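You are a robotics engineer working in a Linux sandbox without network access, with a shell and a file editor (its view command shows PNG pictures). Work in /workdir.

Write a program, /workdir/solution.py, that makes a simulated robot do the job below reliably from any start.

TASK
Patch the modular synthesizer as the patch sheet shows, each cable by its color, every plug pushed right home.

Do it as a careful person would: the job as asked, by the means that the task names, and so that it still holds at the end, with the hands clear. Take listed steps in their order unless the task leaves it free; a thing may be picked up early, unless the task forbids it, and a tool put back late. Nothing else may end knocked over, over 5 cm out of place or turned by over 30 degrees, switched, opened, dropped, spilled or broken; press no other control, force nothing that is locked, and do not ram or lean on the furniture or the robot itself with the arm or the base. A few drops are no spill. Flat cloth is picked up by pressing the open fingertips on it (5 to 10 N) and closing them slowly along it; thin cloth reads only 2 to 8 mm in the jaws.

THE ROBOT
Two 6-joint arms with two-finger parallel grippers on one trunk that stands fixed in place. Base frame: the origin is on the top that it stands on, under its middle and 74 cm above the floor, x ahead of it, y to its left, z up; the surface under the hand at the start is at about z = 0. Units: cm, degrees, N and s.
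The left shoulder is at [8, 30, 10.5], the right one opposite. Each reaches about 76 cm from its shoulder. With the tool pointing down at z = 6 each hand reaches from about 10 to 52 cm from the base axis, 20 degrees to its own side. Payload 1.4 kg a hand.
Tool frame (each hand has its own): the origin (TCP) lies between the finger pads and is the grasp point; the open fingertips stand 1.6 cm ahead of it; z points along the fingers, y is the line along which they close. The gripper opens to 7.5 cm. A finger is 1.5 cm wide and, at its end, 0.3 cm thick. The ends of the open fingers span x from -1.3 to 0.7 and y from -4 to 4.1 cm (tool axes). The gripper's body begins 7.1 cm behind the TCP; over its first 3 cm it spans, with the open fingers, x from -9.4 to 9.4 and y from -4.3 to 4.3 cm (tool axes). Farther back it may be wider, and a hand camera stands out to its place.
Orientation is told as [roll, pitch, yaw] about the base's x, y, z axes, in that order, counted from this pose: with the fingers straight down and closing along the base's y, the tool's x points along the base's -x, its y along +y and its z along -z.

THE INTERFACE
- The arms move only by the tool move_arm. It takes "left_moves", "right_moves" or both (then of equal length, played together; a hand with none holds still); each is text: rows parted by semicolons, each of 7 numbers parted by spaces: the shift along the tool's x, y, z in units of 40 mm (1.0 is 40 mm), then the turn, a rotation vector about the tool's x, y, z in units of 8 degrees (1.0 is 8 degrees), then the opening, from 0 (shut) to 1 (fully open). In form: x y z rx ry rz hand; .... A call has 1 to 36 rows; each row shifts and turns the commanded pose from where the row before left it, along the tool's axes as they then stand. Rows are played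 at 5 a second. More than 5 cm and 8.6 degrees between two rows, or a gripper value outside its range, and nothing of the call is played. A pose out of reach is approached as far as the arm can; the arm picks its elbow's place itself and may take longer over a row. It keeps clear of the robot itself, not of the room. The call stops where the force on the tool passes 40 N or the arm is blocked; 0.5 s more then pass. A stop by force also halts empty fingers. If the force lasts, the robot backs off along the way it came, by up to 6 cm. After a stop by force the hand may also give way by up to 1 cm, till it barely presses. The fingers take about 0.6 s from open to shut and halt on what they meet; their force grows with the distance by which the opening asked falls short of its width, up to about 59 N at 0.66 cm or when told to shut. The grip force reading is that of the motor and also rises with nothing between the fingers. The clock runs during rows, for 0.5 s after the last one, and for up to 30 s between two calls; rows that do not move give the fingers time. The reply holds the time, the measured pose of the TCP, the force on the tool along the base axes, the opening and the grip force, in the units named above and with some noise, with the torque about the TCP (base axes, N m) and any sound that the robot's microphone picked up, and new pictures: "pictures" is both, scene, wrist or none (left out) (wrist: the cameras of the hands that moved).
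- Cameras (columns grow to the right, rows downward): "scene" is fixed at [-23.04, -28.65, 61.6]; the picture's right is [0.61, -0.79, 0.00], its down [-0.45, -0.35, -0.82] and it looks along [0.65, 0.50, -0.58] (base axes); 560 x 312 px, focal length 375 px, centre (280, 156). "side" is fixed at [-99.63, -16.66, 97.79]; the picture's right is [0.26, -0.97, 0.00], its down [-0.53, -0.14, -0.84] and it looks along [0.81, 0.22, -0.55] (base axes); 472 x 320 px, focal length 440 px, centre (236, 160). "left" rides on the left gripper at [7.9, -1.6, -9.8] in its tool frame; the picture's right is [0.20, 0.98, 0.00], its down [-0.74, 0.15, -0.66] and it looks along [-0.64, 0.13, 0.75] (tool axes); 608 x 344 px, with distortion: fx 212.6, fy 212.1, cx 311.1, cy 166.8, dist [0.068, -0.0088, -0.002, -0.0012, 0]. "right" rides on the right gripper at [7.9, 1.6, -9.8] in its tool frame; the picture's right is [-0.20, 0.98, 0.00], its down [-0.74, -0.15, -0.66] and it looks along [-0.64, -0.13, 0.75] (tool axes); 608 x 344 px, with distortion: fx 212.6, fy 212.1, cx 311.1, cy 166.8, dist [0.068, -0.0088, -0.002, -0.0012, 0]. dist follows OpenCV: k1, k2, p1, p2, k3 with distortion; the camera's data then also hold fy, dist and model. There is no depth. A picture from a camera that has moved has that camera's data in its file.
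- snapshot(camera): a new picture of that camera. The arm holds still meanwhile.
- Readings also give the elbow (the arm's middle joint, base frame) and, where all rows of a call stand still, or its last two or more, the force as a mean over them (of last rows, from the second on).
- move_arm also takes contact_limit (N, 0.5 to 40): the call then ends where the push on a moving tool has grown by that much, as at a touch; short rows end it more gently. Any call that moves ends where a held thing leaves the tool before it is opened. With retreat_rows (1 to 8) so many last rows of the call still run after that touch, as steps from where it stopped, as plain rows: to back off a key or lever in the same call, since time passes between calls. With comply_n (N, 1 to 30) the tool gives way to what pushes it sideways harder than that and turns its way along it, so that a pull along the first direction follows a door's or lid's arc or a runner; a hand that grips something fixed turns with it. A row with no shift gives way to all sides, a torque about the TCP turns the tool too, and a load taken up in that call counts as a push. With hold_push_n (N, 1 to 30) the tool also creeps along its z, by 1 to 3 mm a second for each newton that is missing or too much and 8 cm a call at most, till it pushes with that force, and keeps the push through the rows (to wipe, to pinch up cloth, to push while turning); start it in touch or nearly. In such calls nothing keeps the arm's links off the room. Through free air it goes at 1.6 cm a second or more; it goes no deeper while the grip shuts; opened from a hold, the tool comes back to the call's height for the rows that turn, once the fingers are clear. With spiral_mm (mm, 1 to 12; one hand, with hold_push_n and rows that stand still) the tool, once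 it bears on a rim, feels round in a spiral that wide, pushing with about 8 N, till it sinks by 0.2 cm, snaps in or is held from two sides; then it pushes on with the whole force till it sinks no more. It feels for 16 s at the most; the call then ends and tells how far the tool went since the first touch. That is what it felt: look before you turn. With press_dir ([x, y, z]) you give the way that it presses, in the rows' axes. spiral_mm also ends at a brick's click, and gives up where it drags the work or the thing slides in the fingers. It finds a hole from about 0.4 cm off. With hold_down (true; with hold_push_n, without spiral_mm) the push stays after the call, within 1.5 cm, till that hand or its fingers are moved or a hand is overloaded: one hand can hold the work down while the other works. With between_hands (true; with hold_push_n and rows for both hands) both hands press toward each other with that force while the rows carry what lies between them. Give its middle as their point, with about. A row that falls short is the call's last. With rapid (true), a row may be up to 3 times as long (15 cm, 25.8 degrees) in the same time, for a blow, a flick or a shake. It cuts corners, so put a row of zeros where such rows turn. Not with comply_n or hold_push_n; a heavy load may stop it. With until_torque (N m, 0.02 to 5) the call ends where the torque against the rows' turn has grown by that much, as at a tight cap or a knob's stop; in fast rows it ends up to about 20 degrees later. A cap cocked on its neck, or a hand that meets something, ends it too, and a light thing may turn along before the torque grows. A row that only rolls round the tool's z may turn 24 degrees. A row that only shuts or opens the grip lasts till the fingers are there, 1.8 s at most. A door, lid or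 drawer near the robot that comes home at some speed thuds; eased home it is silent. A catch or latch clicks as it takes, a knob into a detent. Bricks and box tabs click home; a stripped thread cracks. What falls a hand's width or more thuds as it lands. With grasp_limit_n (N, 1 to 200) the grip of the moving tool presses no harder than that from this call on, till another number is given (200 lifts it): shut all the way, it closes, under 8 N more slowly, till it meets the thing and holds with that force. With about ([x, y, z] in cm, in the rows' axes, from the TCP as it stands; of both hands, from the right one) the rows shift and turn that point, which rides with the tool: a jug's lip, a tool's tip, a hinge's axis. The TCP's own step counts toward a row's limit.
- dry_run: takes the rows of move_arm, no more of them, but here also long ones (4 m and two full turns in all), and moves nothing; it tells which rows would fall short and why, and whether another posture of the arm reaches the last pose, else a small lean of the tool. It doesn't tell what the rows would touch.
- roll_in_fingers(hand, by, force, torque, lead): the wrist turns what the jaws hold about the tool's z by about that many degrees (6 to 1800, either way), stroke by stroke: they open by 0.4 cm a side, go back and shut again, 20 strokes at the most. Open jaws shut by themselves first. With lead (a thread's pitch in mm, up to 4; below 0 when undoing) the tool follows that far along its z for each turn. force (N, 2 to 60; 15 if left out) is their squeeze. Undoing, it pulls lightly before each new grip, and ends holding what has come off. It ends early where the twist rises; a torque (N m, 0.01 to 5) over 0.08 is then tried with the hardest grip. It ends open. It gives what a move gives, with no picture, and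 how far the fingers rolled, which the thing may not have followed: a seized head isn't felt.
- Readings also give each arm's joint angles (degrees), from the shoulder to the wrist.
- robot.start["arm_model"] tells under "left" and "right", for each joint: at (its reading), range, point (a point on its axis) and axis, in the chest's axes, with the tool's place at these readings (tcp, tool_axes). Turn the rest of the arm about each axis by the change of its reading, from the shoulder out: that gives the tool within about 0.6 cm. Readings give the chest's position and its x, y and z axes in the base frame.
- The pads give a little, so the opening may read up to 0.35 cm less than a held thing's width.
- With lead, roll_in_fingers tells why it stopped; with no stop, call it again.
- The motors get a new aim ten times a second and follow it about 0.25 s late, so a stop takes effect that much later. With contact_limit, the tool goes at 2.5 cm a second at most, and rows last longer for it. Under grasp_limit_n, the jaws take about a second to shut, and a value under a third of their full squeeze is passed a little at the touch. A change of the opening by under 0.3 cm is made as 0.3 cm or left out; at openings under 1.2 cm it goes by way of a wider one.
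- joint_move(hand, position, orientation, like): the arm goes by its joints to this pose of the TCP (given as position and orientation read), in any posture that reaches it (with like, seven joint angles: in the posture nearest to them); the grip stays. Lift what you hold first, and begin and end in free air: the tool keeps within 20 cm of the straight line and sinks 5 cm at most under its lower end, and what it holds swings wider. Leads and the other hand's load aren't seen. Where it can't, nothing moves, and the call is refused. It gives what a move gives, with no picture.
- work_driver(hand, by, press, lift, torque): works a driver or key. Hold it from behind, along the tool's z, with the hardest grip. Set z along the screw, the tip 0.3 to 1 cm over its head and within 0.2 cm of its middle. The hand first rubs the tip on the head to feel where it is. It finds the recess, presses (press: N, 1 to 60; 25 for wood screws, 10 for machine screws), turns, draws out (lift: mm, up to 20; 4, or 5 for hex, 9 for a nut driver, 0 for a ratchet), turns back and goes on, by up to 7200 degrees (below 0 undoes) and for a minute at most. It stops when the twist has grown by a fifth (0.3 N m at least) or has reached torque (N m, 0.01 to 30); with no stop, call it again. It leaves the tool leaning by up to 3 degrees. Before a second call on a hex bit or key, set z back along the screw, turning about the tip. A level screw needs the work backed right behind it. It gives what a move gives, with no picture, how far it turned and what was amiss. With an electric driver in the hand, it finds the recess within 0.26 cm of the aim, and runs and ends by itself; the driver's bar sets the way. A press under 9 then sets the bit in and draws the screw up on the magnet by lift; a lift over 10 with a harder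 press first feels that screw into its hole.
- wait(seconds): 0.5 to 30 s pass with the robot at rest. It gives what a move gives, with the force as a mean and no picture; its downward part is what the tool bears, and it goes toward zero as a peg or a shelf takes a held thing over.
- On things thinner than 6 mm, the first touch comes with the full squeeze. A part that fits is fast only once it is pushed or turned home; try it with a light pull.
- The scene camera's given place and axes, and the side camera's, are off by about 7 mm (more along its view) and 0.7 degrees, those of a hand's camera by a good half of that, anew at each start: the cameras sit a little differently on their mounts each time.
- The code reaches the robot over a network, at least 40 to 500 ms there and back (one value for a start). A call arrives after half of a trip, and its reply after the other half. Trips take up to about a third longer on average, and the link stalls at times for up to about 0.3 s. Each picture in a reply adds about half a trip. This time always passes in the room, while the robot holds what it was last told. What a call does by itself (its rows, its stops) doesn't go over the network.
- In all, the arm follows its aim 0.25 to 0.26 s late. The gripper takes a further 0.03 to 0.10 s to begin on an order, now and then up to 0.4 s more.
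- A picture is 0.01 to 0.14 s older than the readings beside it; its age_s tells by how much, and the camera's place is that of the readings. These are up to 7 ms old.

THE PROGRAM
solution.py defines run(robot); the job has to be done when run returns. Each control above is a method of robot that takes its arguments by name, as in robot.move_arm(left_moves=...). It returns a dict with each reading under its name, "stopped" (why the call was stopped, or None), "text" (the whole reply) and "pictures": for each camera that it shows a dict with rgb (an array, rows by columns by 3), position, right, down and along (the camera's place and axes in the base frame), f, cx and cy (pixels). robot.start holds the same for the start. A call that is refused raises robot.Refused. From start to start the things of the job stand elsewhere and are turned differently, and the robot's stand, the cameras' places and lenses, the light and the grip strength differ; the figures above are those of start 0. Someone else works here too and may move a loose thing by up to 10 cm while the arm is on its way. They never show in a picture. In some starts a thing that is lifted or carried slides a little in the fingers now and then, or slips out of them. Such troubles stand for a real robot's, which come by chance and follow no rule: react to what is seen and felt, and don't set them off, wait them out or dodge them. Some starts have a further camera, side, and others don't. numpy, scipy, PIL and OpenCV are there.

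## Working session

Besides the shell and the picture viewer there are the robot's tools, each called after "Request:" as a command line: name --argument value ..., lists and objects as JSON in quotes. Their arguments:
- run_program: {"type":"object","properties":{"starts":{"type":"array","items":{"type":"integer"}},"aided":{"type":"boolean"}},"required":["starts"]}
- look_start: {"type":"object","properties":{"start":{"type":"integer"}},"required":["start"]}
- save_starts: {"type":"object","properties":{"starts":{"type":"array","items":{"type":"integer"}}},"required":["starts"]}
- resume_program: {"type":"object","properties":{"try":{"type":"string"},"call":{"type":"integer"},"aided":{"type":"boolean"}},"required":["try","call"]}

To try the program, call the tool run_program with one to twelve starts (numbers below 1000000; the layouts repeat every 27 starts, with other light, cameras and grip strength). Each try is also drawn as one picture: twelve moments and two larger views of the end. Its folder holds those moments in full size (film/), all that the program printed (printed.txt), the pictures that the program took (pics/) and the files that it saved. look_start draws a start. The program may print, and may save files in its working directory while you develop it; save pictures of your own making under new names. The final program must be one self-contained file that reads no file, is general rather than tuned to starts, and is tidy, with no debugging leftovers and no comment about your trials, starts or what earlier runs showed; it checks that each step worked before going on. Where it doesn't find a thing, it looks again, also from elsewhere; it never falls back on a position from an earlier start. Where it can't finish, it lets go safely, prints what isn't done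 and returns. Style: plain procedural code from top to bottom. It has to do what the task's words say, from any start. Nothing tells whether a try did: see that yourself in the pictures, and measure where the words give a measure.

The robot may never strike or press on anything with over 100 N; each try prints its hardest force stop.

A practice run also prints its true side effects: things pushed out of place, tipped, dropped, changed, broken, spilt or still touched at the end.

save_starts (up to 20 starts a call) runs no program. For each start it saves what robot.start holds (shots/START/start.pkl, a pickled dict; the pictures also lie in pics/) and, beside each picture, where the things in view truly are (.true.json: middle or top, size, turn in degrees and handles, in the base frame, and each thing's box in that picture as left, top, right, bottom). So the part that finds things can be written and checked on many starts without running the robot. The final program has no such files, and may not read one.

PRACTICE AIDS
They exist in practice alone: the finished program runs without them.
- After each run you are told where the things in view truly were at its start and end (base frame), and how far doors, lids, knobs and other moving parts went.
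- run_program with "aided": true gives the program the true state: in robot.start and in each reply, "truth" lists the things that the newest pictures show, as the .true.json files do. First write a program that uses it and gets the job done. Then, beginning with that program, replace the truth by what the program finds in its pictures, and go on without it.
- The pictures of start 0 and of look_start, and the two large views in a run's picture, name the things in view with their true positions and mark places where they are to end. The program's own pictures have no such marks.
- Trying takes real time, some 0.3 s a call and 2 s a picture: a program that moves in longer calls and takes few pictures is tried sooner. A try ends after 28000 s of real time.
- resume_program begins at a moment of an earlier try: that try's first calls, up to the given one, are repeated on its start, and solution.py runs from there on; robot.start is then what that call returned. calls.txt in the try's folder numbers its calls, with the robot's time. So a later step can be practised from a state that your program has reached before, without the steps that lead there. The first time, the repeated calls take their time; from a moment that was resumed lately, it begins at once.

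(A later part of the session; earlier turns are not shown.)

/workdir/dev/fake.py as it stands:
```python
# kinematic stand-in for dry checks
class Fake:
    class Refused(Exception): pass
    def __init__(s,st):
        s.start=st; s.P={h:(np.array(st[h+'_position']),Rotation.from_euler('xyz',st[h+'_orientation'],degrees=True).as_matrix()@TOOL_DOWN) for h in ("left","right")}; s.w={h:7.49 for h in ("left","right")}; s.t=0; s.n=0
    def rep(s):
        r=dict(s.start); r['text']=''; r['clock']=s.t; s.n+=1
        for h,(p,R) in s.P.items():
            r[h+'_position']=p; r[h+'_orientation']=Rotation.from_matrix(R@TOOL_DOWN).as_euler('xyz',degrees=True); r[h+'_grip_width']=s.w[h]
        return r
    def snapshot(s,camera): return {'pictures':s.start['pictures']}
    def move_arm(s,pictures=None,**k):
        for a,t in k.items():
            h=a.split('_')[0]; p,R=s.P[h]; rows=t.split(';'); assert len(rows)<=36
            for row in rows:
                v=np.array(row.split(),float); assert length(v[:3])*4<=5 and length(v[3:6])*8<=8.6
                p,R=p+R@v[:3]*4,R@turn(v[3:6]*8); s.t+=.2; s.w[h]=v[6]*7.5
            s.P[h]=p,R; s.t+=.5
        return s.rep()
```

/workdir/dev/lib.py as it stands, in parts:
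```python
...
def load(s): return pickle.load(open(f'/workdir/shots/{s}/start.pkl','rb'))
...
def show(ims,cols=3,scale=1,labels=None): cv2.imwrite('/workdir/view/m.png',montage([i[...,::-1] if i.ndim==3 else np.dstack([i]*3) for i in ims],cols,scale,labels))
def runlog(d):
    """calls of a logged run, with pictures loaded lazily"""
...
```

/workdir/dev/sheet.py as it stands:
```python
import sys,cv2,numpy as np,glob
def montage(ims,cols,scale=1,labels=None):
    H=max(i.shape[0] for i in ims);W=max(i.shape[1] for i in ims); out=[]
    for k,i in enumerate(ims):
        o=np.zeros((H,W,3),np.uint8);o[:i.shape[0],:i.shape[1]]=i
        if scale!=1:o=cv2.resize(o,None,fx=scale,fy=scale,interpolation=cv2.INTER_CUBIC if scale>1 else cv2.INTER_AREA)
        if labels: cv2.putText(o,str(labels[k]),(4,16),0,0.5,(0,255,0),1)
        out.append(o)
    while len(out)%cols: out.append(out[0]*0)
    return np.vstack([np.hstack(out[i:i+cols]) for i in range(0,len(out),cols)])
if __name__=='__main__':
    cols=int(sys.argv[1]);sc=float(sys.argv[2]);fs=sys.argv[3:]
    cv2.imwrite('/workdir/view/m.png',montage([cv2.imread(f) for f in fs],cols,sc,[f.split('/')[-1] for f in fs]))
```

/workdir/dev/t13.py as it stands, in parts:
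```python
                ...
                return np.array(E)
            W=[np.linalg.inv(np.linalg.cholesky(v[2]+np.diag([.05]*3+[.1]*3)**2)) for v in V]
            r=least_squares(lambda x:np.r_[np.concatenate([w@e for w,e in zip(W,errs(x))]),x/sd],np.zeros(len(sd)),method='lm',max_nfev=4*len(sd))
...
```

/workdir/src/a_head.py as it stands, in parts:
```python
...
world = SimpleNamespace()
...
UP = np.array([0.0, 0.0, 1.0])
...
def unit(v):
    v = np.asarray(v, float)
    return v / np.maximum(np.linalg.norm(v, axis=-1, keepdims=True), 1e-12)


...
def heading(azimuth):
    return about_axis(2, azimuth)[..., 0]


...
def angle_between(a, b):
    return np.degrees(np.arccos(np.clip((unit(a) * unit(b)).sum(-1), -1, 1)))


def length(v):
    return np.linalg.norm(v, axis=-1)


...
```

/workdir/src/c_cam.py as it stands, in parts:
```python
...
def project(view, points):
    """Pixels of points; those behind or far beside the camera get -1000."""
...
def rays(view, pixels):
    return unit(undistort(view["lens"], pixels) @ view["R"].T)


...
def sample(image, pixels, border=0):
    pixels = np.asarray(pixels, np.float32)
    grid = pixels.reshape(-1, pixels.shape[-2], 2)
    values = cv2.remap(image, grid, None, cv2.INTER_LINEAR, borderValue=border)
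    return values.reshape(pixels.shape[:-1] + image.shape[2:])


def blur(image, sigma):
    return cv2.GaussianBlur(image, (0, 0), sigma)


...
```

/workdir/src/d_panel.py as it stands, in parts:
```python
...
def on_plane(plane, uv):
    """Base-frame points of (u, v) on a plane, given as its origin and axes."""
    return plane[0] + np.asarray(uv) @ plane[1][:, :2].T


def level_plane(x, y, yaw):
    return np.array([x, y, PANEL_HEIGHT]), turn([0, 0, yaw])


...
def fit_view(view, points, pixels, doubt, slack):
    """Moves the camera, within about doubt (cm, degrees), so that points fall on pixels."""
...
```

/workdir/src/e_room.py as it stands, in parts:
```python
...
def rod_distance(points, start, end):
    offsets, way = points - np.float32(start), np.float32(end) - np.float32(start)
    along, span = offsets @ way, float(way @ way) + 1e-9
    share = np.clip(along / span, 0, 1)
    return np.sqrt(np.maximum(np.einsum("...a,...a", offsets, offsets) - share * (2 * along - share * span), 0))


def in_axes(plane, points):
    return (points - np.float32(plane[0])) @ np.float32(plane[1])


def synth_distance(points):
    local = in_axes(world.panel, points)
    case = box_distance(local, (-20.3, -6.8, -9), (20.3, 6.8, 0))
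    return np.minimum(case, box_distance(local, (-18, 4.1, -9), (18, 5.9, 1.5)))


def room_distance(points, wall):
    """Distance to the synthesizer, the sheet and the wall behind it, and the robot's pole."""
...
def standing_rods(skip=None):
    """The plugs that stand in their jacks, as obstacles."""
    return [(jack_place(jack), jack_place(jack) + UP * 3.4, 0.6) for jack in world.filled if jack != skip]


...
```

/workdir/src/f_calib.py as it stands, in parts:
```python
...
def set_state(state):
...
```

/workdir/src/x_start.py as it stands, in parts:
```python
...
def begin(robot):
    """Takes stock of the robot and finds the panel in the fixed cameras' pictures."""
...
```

```bash
cd /workdir && cat > src/i_plug.py <<'E'
# ---------------------------------------------------------------- seeing plugs
# A plug is six numbers: the middle of its body, and the direction in which its pin points.

TIP = 2.75  # from the body's middle to the pin's tip
PIN = 1.4
PLUG_RADIUS = 0.6
HUES = {"red": 4, "yellow": 43, "green": 128, "blue": 218}
COLOURS = (*HUES, "white")
# Points of a plug's outline: along its axis, across, ahead on an end's ellipse; the normal across and ahead; a weight.
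HALF_OUTLINE = ([(s, 0.6, 0, 1, 0, 1) for s in np.linspace(-1.15, 1.15, 6)]
                + [(1.35, 0.42, 0.43, 0, 1, 1.2), (1.35, 0.29, 0.52, 0, 1, 1.2), (-1.35, 0.52, -0.3, 0, -1, 0.6),
                   (-1.7, 0.35, 0, 1, 0, 0.8), (-2.0, 0.3, 0, 1, 0, 0.8), (-2.3, 0.25, 0, 1, 0, 0.7),
                   (-2.9, 0.18, 0, 1, 0, 0.5), (-3.3, 0.18, 0, 1, 0, 0.3)])
OUTLINE = np.float32(HALF_OUTLINE + [np.multiply(row, (1, -1, 1, -1, 1, 1)) for row in HALF_OUTLINE])
PIN_OUTLINE = np.float32([(s, 0.175 * side, 0, side, 0, 0.4) for s in (1.7, 2.0, 2.3) for side in (1, -1)])


def table_points(view, pixels, height):
    sight = rays(view, pixels)
    return view["p"] + sight * ((view["p"][2] - height) / np.maximum(-sight[..., 2:], 0.02))


def balanced(view):
    """The picture with the colour cast taken out, by the grey of the table."""
    if "balanced" not in view:
        rows, columns = np.mgrid[4:view["grey"].shape[0]:8, 4:view["grey"].shape[1]:8]
        spots = table_points(view, np.stack([columns, rows], -1), 0)
        table = (length(spots - [30, 0, 0]) < 50) & (spots[..., 0] > 0) & (in_axes(world.room, spots)[..., 1] < 5)
        table &= (view["free"][rows, columns] > 0) & (view["grey"][rows, columns] > 25) & (synth_distance(spots) > 4)
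        if table.sum() > 150:
            colours = view["rgb"][rows, columns][table] + 1.0
            world.balance[view["name"]] = np.median(colours / colours.mean(1, keepdims=True), 0)
        view["balanced"] = view["rgb"] / np.float32(world.balance.get(view["name"], 1))
    return view["balanced"]


def tint(view, colour):
    """How much each pixel looks like plastic of a colour, from 0 to 1."""
    if colour not in view:
        hue, saturation, value = cv2.split(cv2.cvtColor(blur(balanced(view), 0.6), cv2.COLOR_RGB2HSV))
        if colour == "white":
            light = value * (1 - saturation)
            size = int(np.clip(2.6 * view["lens"][0] / max(view["p"][2] - 5, 10), 9, 55))
            around = cv2.morphologyEx(blur(value, 1.5), cv2.MORPH_OPEN, np.ones((size, size), np.uint8))
            view[colour] = np.clip(np.log((light + 15) / (around + 15)) / 0.5 - 0.2, 0, 1) * np.clip(2.2 - 5 * saturation, 0, 1)
        else:
            off = np.abs((hue - HUES[colour] + 180) % 360 - 180) / (1.8 if colour in ("green", "blue") else 1)
            view[colour] = np.clip((saturation * value / (value + 12) - 0.2) / 0.25, 0, 1) * np.clip((24 - off) / 10, 0, 1)
    return view[colour]


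def behind_synth(eye, points):
    """Whether the synthesizer's case hides points from an eye."""
    start, way = in_axes(world.panel, eye), (points - eye) @ world.panel[1] + 1e-9
    low, high = (np.array([-20.3, -6.8, -9]) - start) / way, (np.array([20.3, 6.8, -0.1]) - start) / way
    return np.maximum(np.minimum(low, high).max(-1), 0) < np.minimum(np.maximum(low, high).min(-1), 1)


def outline_pixels(view, plugs, table, reach):
    """For each plug, the pixels that lie by reach (cm) inside and outside the points of its outline."""
    middles, ways = np.float32(plugs[:, :3]), np.float32(plugs[:, 3:])
    sight = unit(middles - view["p"])
    across = unit(np.cross(ways, sight))
    ahead = np.cross(sight, across)
    frames = np.stack([ways, across, ahead * np.abs((ways * sight).sum(-1, keepdims=True))], 1)
    points = middles[:, None] + table[:, :3] @ frames
    normals = table[:, 3:5] @ np.stack([across, ahead], 1)
    inward = np.where(table[:, 4] == 0, np.minimum(reach, np.abs(table[:, 1])), reach)
    return project(view, points - normals * inward[:, None]), project(view, points + normals * reach)


def likeness(view, colour, plugs, sharp=False):
    """How well each plug fits the view, up to about 1: by areas of colour, or by sharp edges."""
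    pixel = float(length(plugs[:, :3].mean(0) - view["p"])) / view["lens"][0]
    table = np.vstack([OUTLINE, PIN_OUTLINE]) if sharp else OUTLINE
    inside, outside = outline_pixels(view, plugs, table, 0.9 * pixel if sharp else max(0.25, 1.2 * pixel))
    weights = table[:, 5] * sample(view["free"], inside) * sample(view["free"], outside)
    own = sample(tint(view, colour), inside)
    if sharp:
        step = length(sample(balanced(view), inside) - sample(balanced(view), outside))
        own[:, len(OUTLINE):] = 0.8
        evidence = 2 * step / (step + 50) * (0.3 + 0.7 * own)
    else:
        evidence = own - sample(tint(view, colour), outside)
    return (weights * evidence).sum(1) / OUTLINE[:, 5].sum() * ~behind_synth(view["p"], plugs[:, :3])


def implausibility(plugs):
    """A penalty for plugs that reach into the table or the synthesizer, and a small one for those off the table."""
    ends = plugs[:, None, :3] + plugs[:, None, 3:] * np.array([TIP, 1.35, -1.35])[:, None]
    sunk = np.maximum([0, 0.45, 0.45] - np.minimum(ends[..., 2], synth_distance(ends)), 0).max(1)
    return 0.3 * sunk + 0.06 * np.tanh(np.abs(ends[:, 1:, 2] - PLUG_RADIUS).sum(1) / 0.8)


def climb(score, start, spread, rounds=7, count=120):
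    """Seeks the best of some numbers near a start by drawing ever closer around the best so far."""
    best, top, covariance = start, -np.inf, np.diag(np.square(spread))
    for _ in range(rounds):
        trials = np.vstack([best, world.dice.multivariate_normal(best, covariance, count, method="cholesky")])
        scores = score(trials)
        elite = trials[np.argsort(-scores)[:count // 8]]
        covariance = 0.25 * covariance + 0.75 * (elite - best).T @ (elite - best) / len(elite)
        best, top = elite[0], scores.max()
    return best, top


def normal_plugs(numbers):
    return np.concatenate([numbers[..., :3], unit(numbers[..., 3:])], -1)


def fit_plug(views, colour, plug, spread, sharp):
    """The plug near a given one that fits the views best, and how well."""
    def score(trials):
        plugs = normal_plugs(trials)
        return np.mean([likeness(view, colour, plugs, sharp) for view in views], 0) - implausibility(plugs)

    best, top = climb(score, plug, np.repeat(spread, 3))
    return normal_plugs(best), top


def blob_pixels(view, colour):
    """The middles of patches of a colour that are about as thick as a plug."""
    thickness = cv2.distanceTransform(np.uint8(tint(view, colour) > 0.45) * view["free"], cv2.DIST_L2, 5)
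    smooth = blur(thickness, 2.5)
    pixels = np.argwhere((smooth >= cv2.dilate(smooth, np.ones((7, 7), np.uint8))) & (thickness > 1.3))[:, ::-1]
    if not len(pixels):
        return pixels
    spots = table_points(view, pixels, PLUG_RADIUS)
    radii = thickness[pixels[:, 1], pixels[:, 0]] * length(spots - view["p"]) / view["lens"][0]
    likely = (radii > 0.3) & (radii < 2.2) & (length(spots - [25, 0, 0]) < 85)
    return pixels[likely]


def sphere_directions(count):
    heights = np.linspace(-1, 1, count + 2)[1:-1]
    return heading(137.5 * np.arange(count)) * np.sqrt(1 - heights ** 2)[:, None] + UP * heights[:, None]


def find_plugs(views, colour, near=None, reach=99, flat=False):
    """The loose plugs of a colour that the last view shows, fitted to all views: (plug, likeness), the best first."""
    view, trials = views[-1], []
    level = heading(np.arange(0, 360, 15))
    for pixel in blob_pixels(view, colour):
        spot = table_points(view, pixel, PLUG_RADIUS)
        plugs = [np.hstack([spot + level * along, level]) for along in (-0.4, 0.4)]
        if not flat:
            ways = sphere_directions(70)
            spots = spot - unit(spot - view["p"]) * np.arange(0.5, length(spot - view["p"]) - 9, 0.7)[:, None]
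            spots = spots[(spots[:, 2] < 13) & (synth_distance(spots) > 0.3) & (synth_distance(spots) < 12)]
            plugs += [np.hstack([np.tile(place, (len(ways), 1)), ways]) for place in spots]
        plugs = np.vstack(plugs)
        plugs = plugs[(room_distance(plugs[:, :3], 21) > 0.2) & (length(plugs[:, :3] - (spot if near is None else near)) < reach)]
        if len(plugs):
            scores = np.mean([likeness(v, colour, plugs) for v in views], 0) - implausibility(plugs)
            best = np.argmax(scores)
            turned = np.argmax(scores - 9 * (plugs[:, 3:] @ plugs[best, 3:] > 0.3))
            trials += [(plugs[i], scores[i]) for i in (best, turned) if scores[i] > 0.15]
    trials.sort(key=lambda trial: -trial[1])
    fits = sorted((fit_plug(views, colour, plug, (0.3, 0.15), False) for plug, _ in trials[:8]), key=lambda fit: -fit[1])
    found = []
    for plug, score in fits:
        seated = any(rod_distance(plug[:3], *rod[:2]) < 1.1 for rod in standing_rods())
        if score > 0.3 and not seated and all(rod_distance(plug[:3], p[:3] - 2 * p[3:], p[:3] + 2 * p[3:]) > 1 for p, _ in found):
            found.append((plug, score))
    return found


E
python3 - <<'E'
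s=open('/workdir/src/c_cam.py').read()
s=s.replace('''    grid = pixels.reshape(-1, pixels.shape[-2], 2)
    values = cv2.remap(image, grid, None''','''    values = cv2.remap(image, pixels.reshape(-1, pixels.shape[-2], 2), None''')
open('/workdir/src/c_cam.py','w').write(s)
E
cat >> dev/lib.py <<'E'
def draw_plug(im,view,plug,col=(255,0,255),k=1,off=(0,0)):
    a,_=outline_pixels(view,plug[None],np.vstack([OUTLINE,PIN_OUTLINE]),0.)
    for p in np.vstack([a[0],project(view,(plug[:3]+TIP*plug[3:])[None])]): cv2.circle(im,tuple(np.round((p-off+.5)*k*8-4).astype(int).tolist()),8,col,-1,cv2.LINE_AA,3)
def crop_plug(view,plugs,half=45,k=3,gain=1):
    c=np.clip(np.round(project(view,plugs[0][None,:3])[0]).astype(int),half,np.array(view['grey'].shape[::-1])-half)-half
    im=cv2.resize(np.uint8(255*(view['rgb'][c[1]:c[1]+2*half,c[0]:c[0]+2*half]/255.)**(1/gain)),None,fx=k,fy=k,interpolation=cv2.INTER_CUBIC)
    for p,col in zip(plugs,((255,0,255),(0,255,255),(0,255,0))): draw_plug(im,view,p,col,k,c)
    return im
def loadview(v,f):
    rgb=np.ascontiguousarray(cv2.imread(f)[...,::-1]); return dict(v,rgb=rgb,grey=rgb.astype(np.float32).mean(2))
E
cat > dev/t16.py <<'E'
from lib import *
TR={'022_start0':(41.3,10.8,-135),'022_start1':(46.5,-9.4,-39),'022_start5':(49.9,1.1,-91)}
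crops=[]; labs=[]
for name,tr in TR.items():
    V,state=pickle.load(open(name+'.pkl','rb')); begin(Fake(runlog(name)[0][1])); set_state(state); tp=level_plane(*tr); t0=time.time(); E=[]; miss=0; tot=0; false=0; n=0
    def conv(p): return world.panel[0]+world.panel[1]@(tp[1].T@(np.array(p)-tp[0]))
    allT={}
    for _,_,_,T in V:
        for t in T:
            if 'plug' in t['name']: allT[tuple(t['centre'])]=t
    for k,v,f,T in V[8:46:2]:
        v=loadview(v,f)
        for c in COLOURS:
            tt=[]
            for t in allT.values():
                if t['name']==c+' plug':
                    w=heading(t['yaw']-90+state[2]-tr[2]); tt.append(np.r_[conv(t['centre'])+w*(2.55-TIP),w])
            found=find_plugs([v],c,flat=True); n+=1
            used=set()
            for p,s in found:
                i=np.argmin([length(p[:3]-t[:3]) for t in tt]); d=length(p[:3]-tt[i][:3]); a=angle_between(p[3:],tt[i][3:]); dist=length(p[:3]-v['p'])
                if d>2.5 or a>40:
                    false+=1
                    if s>0.4: crops.append(crop_plug(v,[p],30,3)); labs.append(f'F {c} {s:.2f} {a:.0f}')
                else: used.add(i); E.append([*(p[:3]-tt[i][:3]),a,s,dist])
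            for i,t in enumerate(tt):
                px=project(v,t[None,:3]+np.array([[-2.3],[0],[1.4]])*t[3:]); vis=sample(v['free'],px).all() and not behind_synth(v['p'],t[:3]) and length(t[:3]-v['p'])<40
                tot+=vis
                if vis and i not in used: miss+=1; crops.append(crop_plug(v,[t],30,3)); labs.append(f'M {c} {length(t[:3]-v["p"]):.0f}')
    E=np.array(E); near=E[:,5]<32; print(name,'vis',tot,'miss',miss,'false',false,'found',len(E),'near rms',np.sqrt((E[near]**2).mean(0)),'time',(time.time()-t0)/n)
show(crops[:50],10,1,labs[:50])
E
cd dev && python3 t16.py
```

```text
022_start0 vis 19 miss 1 false 116 found 41 near rms [nan nan nan nan nan nan] time 0.03585445253472579
022_start1 vis 21 miss 2 false 127 found 45 near rms [ 0.74  0.48  0.03  5.54  0.84 28.83] time 0.03493811205813759
022_start5 vis 33 miss 0 false 119 found 63 near rms [ 1.03  0.07  0.02  1.69  0.87 30.79] time 0.03681875530042147/workdir/dev/t16.py:30: RuntimeWarning: Mean of empty slice.
  E=np.array(E); near=E[:,5]<32; print(name,'vis',tot,'miss',miss,'false',false,'found',len(E),'near rms',np.sqrt((E[near]**2).mean(0)),'time',(time.time()-t0)/n)
numpy/_core/_methods.py:136: RuntimeWarning: invalid value encountered in divide
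  ret = um.true_divide(
```

View /workdir/view/m.png

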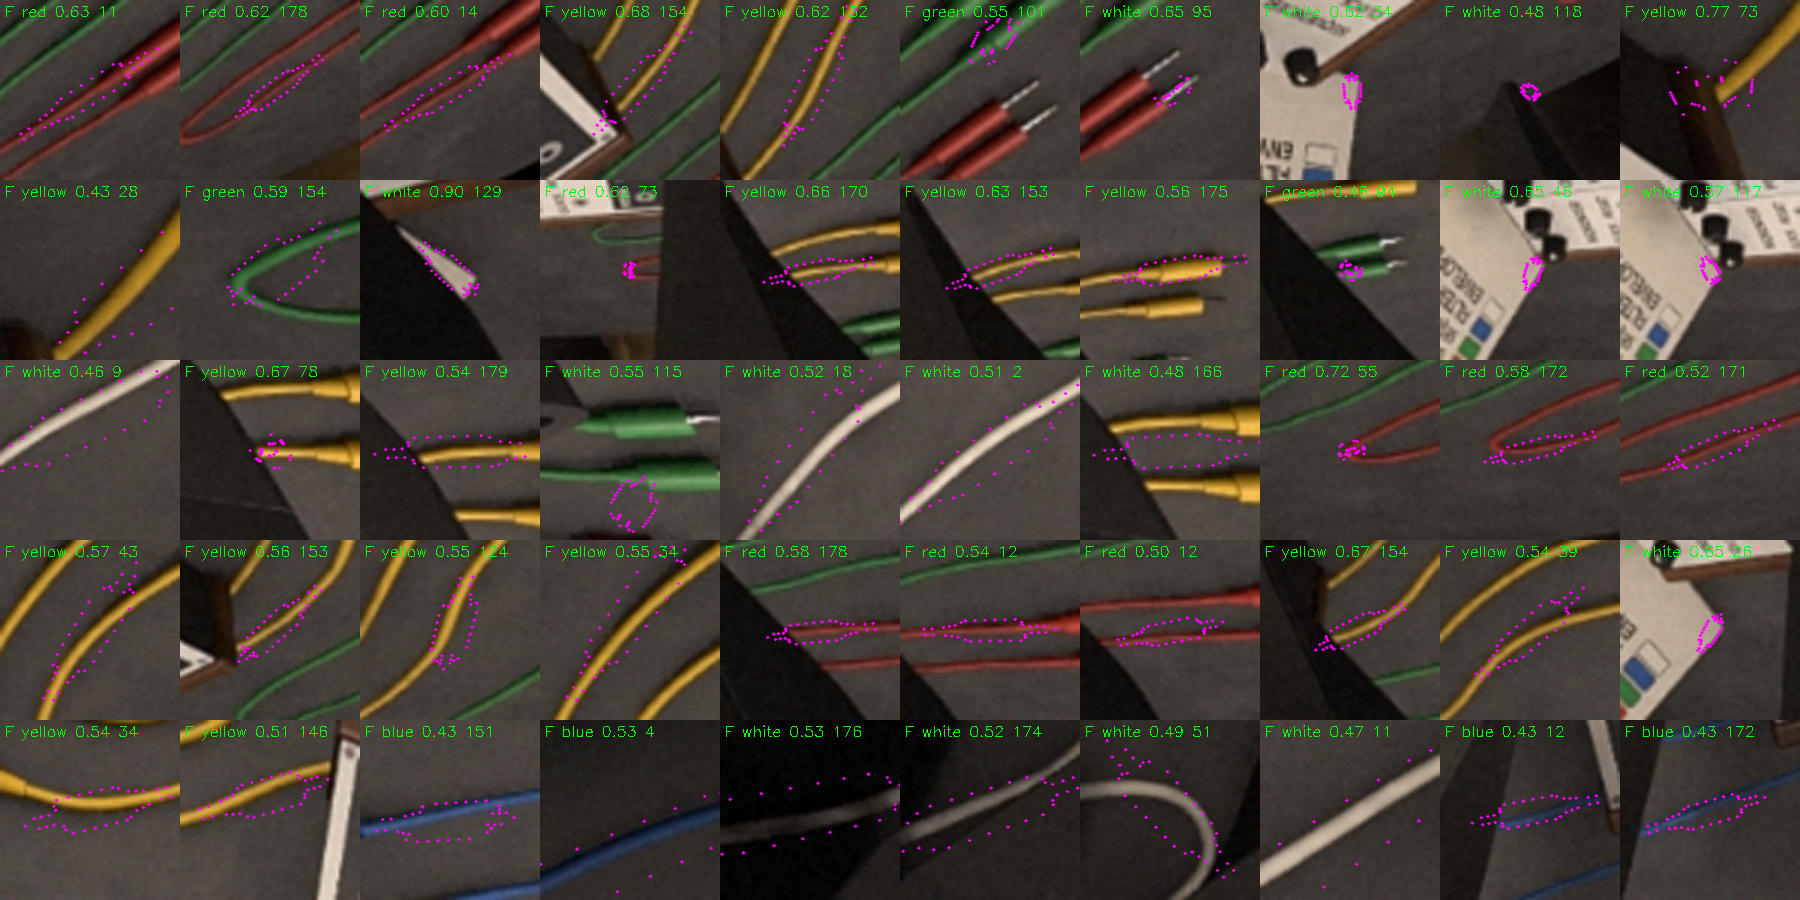

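```bash
cd /workdir && python3 - <<'E'
s=open('/workdir/src/i_plug.py').read()
a=s.index('# Points of a plug'); b=s.index('def table_points')
s=s[:a]+'''# Half of a plug's outline: along its axis, across, ahead on an end's ellipse; the normal across and ahead; a weight.
HALF_OUTLINE = np.float32([(s, 0.6, 0, 1, 0, 1) for s in np.linspace(-1.15, 1.15, 6)]
                          + [(1.35, 0.42, 0.43, 0, 1, 1.2), (1.35, 0.29, 0.52, 0, 1, 1.2), (-1.35, 0.52, -0.3, 0, -1, 0.6),
                             (-1.7, 0.35, 0, 1, 0, 0.8), (-2.0, 0.3, 0, 1, 0, 0.8), (-2.3, 0.25, 0, 1, 0, 0.7),
                             (-2.9, 0.18, 0, 1, 0, 0.5), (-3.3, 0.18, 0, 1, 0, 0.3)]
                          + [(s, 0.175, 0, 1, 0, 0.4) for s in (1.7, 2.0, 2.3)])
OUTLINE = np.vstack([HALF_OUTLINE, HALF_OUTLINE * np.float32([1, -1, 1, -1, 1, 1])])
ON_PIN = OUTLINE[:, 0] > 1.5


'''+s[b:]
s=s.replace('def outline_pixels(view, plugs, table, reach):','def outline_pixels(view, plugs, reach):').replace('table[:, :3] @','OUTLINE[:, :3] @').replace('table[:, 3:5] @','OUTLINE[:, 3:5] @').replace('np.where(table[:, 4] == 0, np.minimum(reach, np.abs(table[:, 1])), reach)','np.where(OUTLINE[:, 4] == 0, np.minimum(reach, np.abs(OUTLINE[:, 1])), reach)')
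a=s.index('    table = np.vstack([OUTLINE'); b=s.index('def implausibility')
s=s[:a]+'''    inside, outside = outline_pixels(view, plugs, 0.9 * pixel if sharp else max(0.2, pixel))
    seen = sample(view["free"], inside) * sample(view["free"], outside)
    own = sample(tint(view, colour), inside)
    if sharp:
        step = length(sample(balanced(view), inside) - sample(balanced(view), outside))
        evidence = 2 * step / (step + 50) * np.where(ON_PIN, 0.8, 0.3 + 0.7 * own)
    else:
        evidence = (1.3 * own - 0.3 - sample(tint(view, colour), outside)) * ~ON_PIN
        opposite = np.roll(np.where(seen, evidence, 1), len(HALF_OUTLINE), 1)
        evidence = 0.4 * evidence + 0.6 * np.minimum(evidence, opposite)
    return (seen * evidence) @ OUTLINE[:, 5] / OUTLINE[~ON_PIN, 5].sum() * ~behind_synth(view["p"], plugs[:, :3])


'''+s[b:]
s=s.replace("def fit_plug(views, colour, plug, spread, sharp):","def fit_plug(views, colour, plug, spread, sharp=False):").replace("(0.3, 0.15), False)","(0.3, 0.15))").replace("scores[i] > 0.15]","scores[i] > 0.05]").replace("score > 0.3 and","score > 0.35 and")
open('/workdir/src/i_plug.py','w').write(s)
s=open('/workdir/dev/lib.py').read()
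s=s.replace('np.vstack([OUTLINE,PIN_OUTLINE]),0.)','0.)')
open('/workdir/dev/lib.py','w').write(s)
s=open('/workdir/dev/t16.py').read()
s=s.replace("if s>0.4: crops","if s>0.45 and dist<45: crops").replace("E.append([*(p[:3]-tt[i][:3]),a,s,dist])","E.append([(p[:3]-tt[i][:3])@tt[i][3:],(p[:3]-tt[i][:3])@np.cross(UP,tt[i][3:]),p[2],a,s,dist]); good.append(crop_plug(v,[p,fit_plug([v],c,p,(.08,.04),True)[0]],30,3)) if dist<34 else 0").replace("crops=[]; labs=[]","crops=[]; labs=[]; good=[]")
s=s.replace("near=E[:,5]<32","near=E[:,5]<40").replace("'near rms',np.sqrt((E[near]**2).mean(0))","'near',E[near].mean(0),E[near].std(0),E[near,4].min()").replace("show(crops[:50],10,1,labs[:50])","show(crops[:20]+good[:20],10,1,labs[:20]+['']*20)")
open('/workdir/dev/t16.py','w').write(s)
E
cd dev && python3 t16.py
```

```text
022_start0 vis 19 miss 1 false 27 found 43 near [ 0.23 -0.05  0.74  3.21  0.8  35.77] [0.33 0.17 0.44 2.79 0.17 2.11] 0.43922662291754283 time 0.032720164248817844
022_start1 vis 21 miss 1 false 26 found 45 near [-0.39  0.51  0.63  4.68  0.78 33.61] [0.34 0.4  0.1  6.47 0.18 4.61] 0.4041713836547975 time 0.028566767040051913
022_start5 vis 33 miss 1 false 38 found 56 near [ 1.1  -0.33  0.8   5.83  0.82 35.78] [0.31 0.38 0.45 4.87 0.14 2.79] 0.43531639931743366 time 0.0326082706451416
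```

View /workdir/view/m.png

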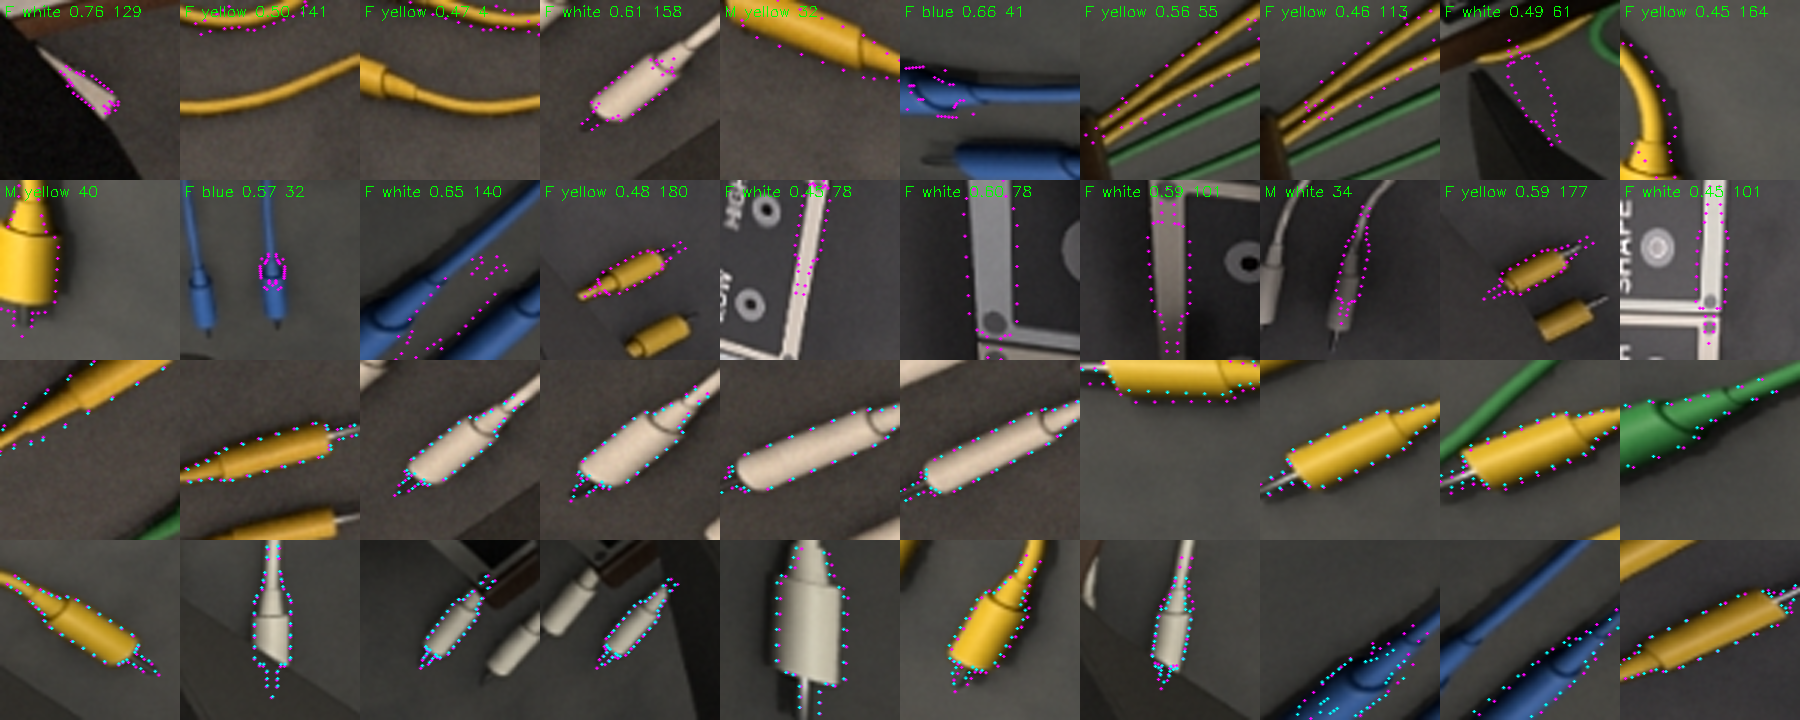

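```bash
cd /workdir && cat > dev/t17.py <<'E'
from lib import *
TR={'022_start0':(41.3,10.8,-135),'022_start1':(46.5,-9.4,-39),'022_start5':(49.9,1.1,-91)}
for name,tr in TR.items():
    V,state=pickle.load(open(name+'.pkl','rb')); begin(Fake(runlog(name)[0][1])); set_state(state); tp=level_plane(*tr)
    allT={}
    for _,_,_,T in V:
        for t in T:
            if 'plug' in t['name']: allT[tuple(t['centre'])]=t
    views=[]
    for k,v,f,T in V:
        if 'marks' not in v: continue
        v=loadview(v,f); uv,px=v['marks']; v,_=fit_view(v,on_plane(world.panel,uv),px,(2,2),0.4); views.append(v)
    for t in allT.values():
        c=t['name'].split()[0]; w=heading(t['yaw']-90); tl=in_axes(tp,np.array(t['centre'])-0.2*w); p=np.r_[world.panel[0]+world.panel[1]@tl,heading(t['yaw']-90+state[2]-tr[2])]
        vs=[v for v in views if sample(v['free'],project(v,p[None,:3]+np.array([[-2.3],[0],[1.4]])*p[3:])).all() and not behind_synth(v['p'],p[:3]) and length(p[:3]-v['p'])<45]
        if len(vs)<5: continue
        sc=lambda x,sh=False: np.mean([likeness(v,c,normal_plugs(x),sh) for v in vs[:14]],0)
        b,s=climb(sc,p,[.6]*3+[.1]*3,10); b,s2=climb(lambda x:sc(x,True),b,[.1]*3+[.03]*3); b=normal_plugs(b)
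        print(name,c,len(vs),'true uv',tl,'err',in_axes(world.panel,b[:3])-tl,f'ang {angle_between(b[3:],p[3:]):.1f} {s:.2f} {s2:.2f}')
E
cd dev && python3 t17.py; python3 - <<'E'
import json,glob
for s in (0,1,5,7,9,12):
    for f in glob.glob(f'/workdir/shots/{s}/pics/*true.json'):
        t=[t for t in json.load(open(f))['things'] if 'synth' in t['name']]
        if t: print(s,t[0]); break
E
```

```text
022_start0 yellow 13 true uv [-17.82 -19.6   -4.4 ] err [-0.29 -0.05  0.09] ang 6.8 0.53 1.20
022_start0 yellow 19 true uv [-14.07 -19.53  -4.4 ] err [-0.1  -0.02  0.27] ang 2.7 0.63 1.36
022_start0 blue 8 true uv [ 22.67 -23.91  -4.4 ] err [ 0.06 -0.1   0.13] ang 2.4 0.95 1.11
022_start0 blue 6 true uv [ 26.49 -23.35  -4.4 ] err [-0.01 -0.1   0.16] ang 1.1 0.91 0.99
022_start0 white 20 true uv [ 12.52 -25.27  -4.4 ] err [ 0.02 -0.13  0.22] ang 6.2 0.94 1.56
022_start0 white 12 true uv [ 16.12 -23.92  -4.4 ] err [ 0.   -0.21  0.15] ang 6.0 0.91 1.55
022_start1 yellow 13 true uv [-21.52 -14.96  -4.4 ] err [-0.12  0.1   0.17] ang 0.4 0.89 1.44
022_start1 yellow 24 true uv [-17.86 -15.98  -4.4 ] err [-0.15  0.07  0.17] ang 0.6 0.89 1.36
022_start1 green 6 true uv [-24.26 -24.13  -4.4 ] err [-0.31 -0.02  0.16] ang 10.2 0.80 0.92
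022_start1 blue 7 true uv [ 15.85 -27.58  -4.4 ] err [ 0.19 -0.27  0.01] ang 10.4 0.81 1.01
022_start1 blue 9 true uv [ 19.41 -26.25  -4.4 ] err [ 0.03 -0.09  0.04] ang 6.6 0.85 1.03
022_start1 white 23 true uv [23.72 -9.63 -4.4 ] err [ 0.   -0.01  0.2 ] ang 1.8 0.75 1.34
022_start1 white 18 true uv [27.32 -8.52 -4.4 ] err [ 0.   -0.01  0.22] ang 2.6 0.65 1.28
022_start5 yellow 18 true uv [-20.79 -30.    -4.4 ] err [-0.05 -0.16  0.19] ang 5.1 0.74 1.38
022_start5 yellow 25 true uv [-17.62 -27.94  -4.4 ] err [-0.05 -0.12  0.1 ] ang 7.4 0.72 1.36
022_start5 green 20 true uv [-23.5  -16.51  -4.4 ] err [-0.03  0.08  0.12] ang 0.9 0.75 0.82
022_start5 green 25 true uv [-19.69 -16.75  -4.4 ] err [-0.05  0.02  0.09] ang 0.8 0.83 0.84
022_start5 white 13 true uv [ 14.18 -23.76  -4.4 ] err [ 0.1  -0.02  0.19] ang 2.4 0.87 1.49
022_start5 white 10 true uv [ 17.87 -22.99  -4.4 ] err [ 0.15 -0.05  0.17] ang 3.0 0.74 1.34
0 {'name': 'modular synthesizer', 'centre': [41.3, 10.8, 3.2], 'size': [40.6, 13.6, 6.4], 'yaw': -135.0, 'tilt': 0, 'foot_top_z': [0.0, 6.4], 'box': [223, 132, 309, 201]}
1 {'name': 'modular synthesizer', 'centre': [46.5, -9.4, 3.2], 'size': [40.6, 13.6, 6.4], 'yaw': -39.0, 'tilt': 0, 'foot_top_z': [0.0, 6.4], 'box': [239, 137, 339, 276]}
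5 {'name': 'modular synthesizer', 'centre': [49.9, 1.1, 3.2], 'size': [40.6, 13.6, 6.4], 'yaw': -91.0, 'tilt': 0, 'foot_top_z': [0.0, 6.4], 'box': [79, 98, 237, 260]}
7 {'name': 'modular synthesizer', 'centre': [49.2, -1.4, 3.2], 'size': [40.6, 13.6, 6.4], 'yaw': -91.0, 'tilt': 0, 'foot_top_z': [0.0, 6.4], 'box': [201, 70, 277, 179]}
9 {'name': 'modular synthesizer', 'centre': [48.1, -14.5, 3.2], 'size': [40.6, 13.6, 6.4], 'yaw': -45.0, 'tilt': 0, 'foot_top_z': [0.0, 6.4], 'box': [137, 145, 231, 238]}
12 {'name': 'modular synthesizer', 'centre': [45.9, -11.8, 3.2], 'size': [40.6, 13.6, 6.4], 'yaw': -48.0, 'tilt': 0, 'foot_top_z': [0.0, 6.4], 'box': [209, 145, 324, 241]}
```

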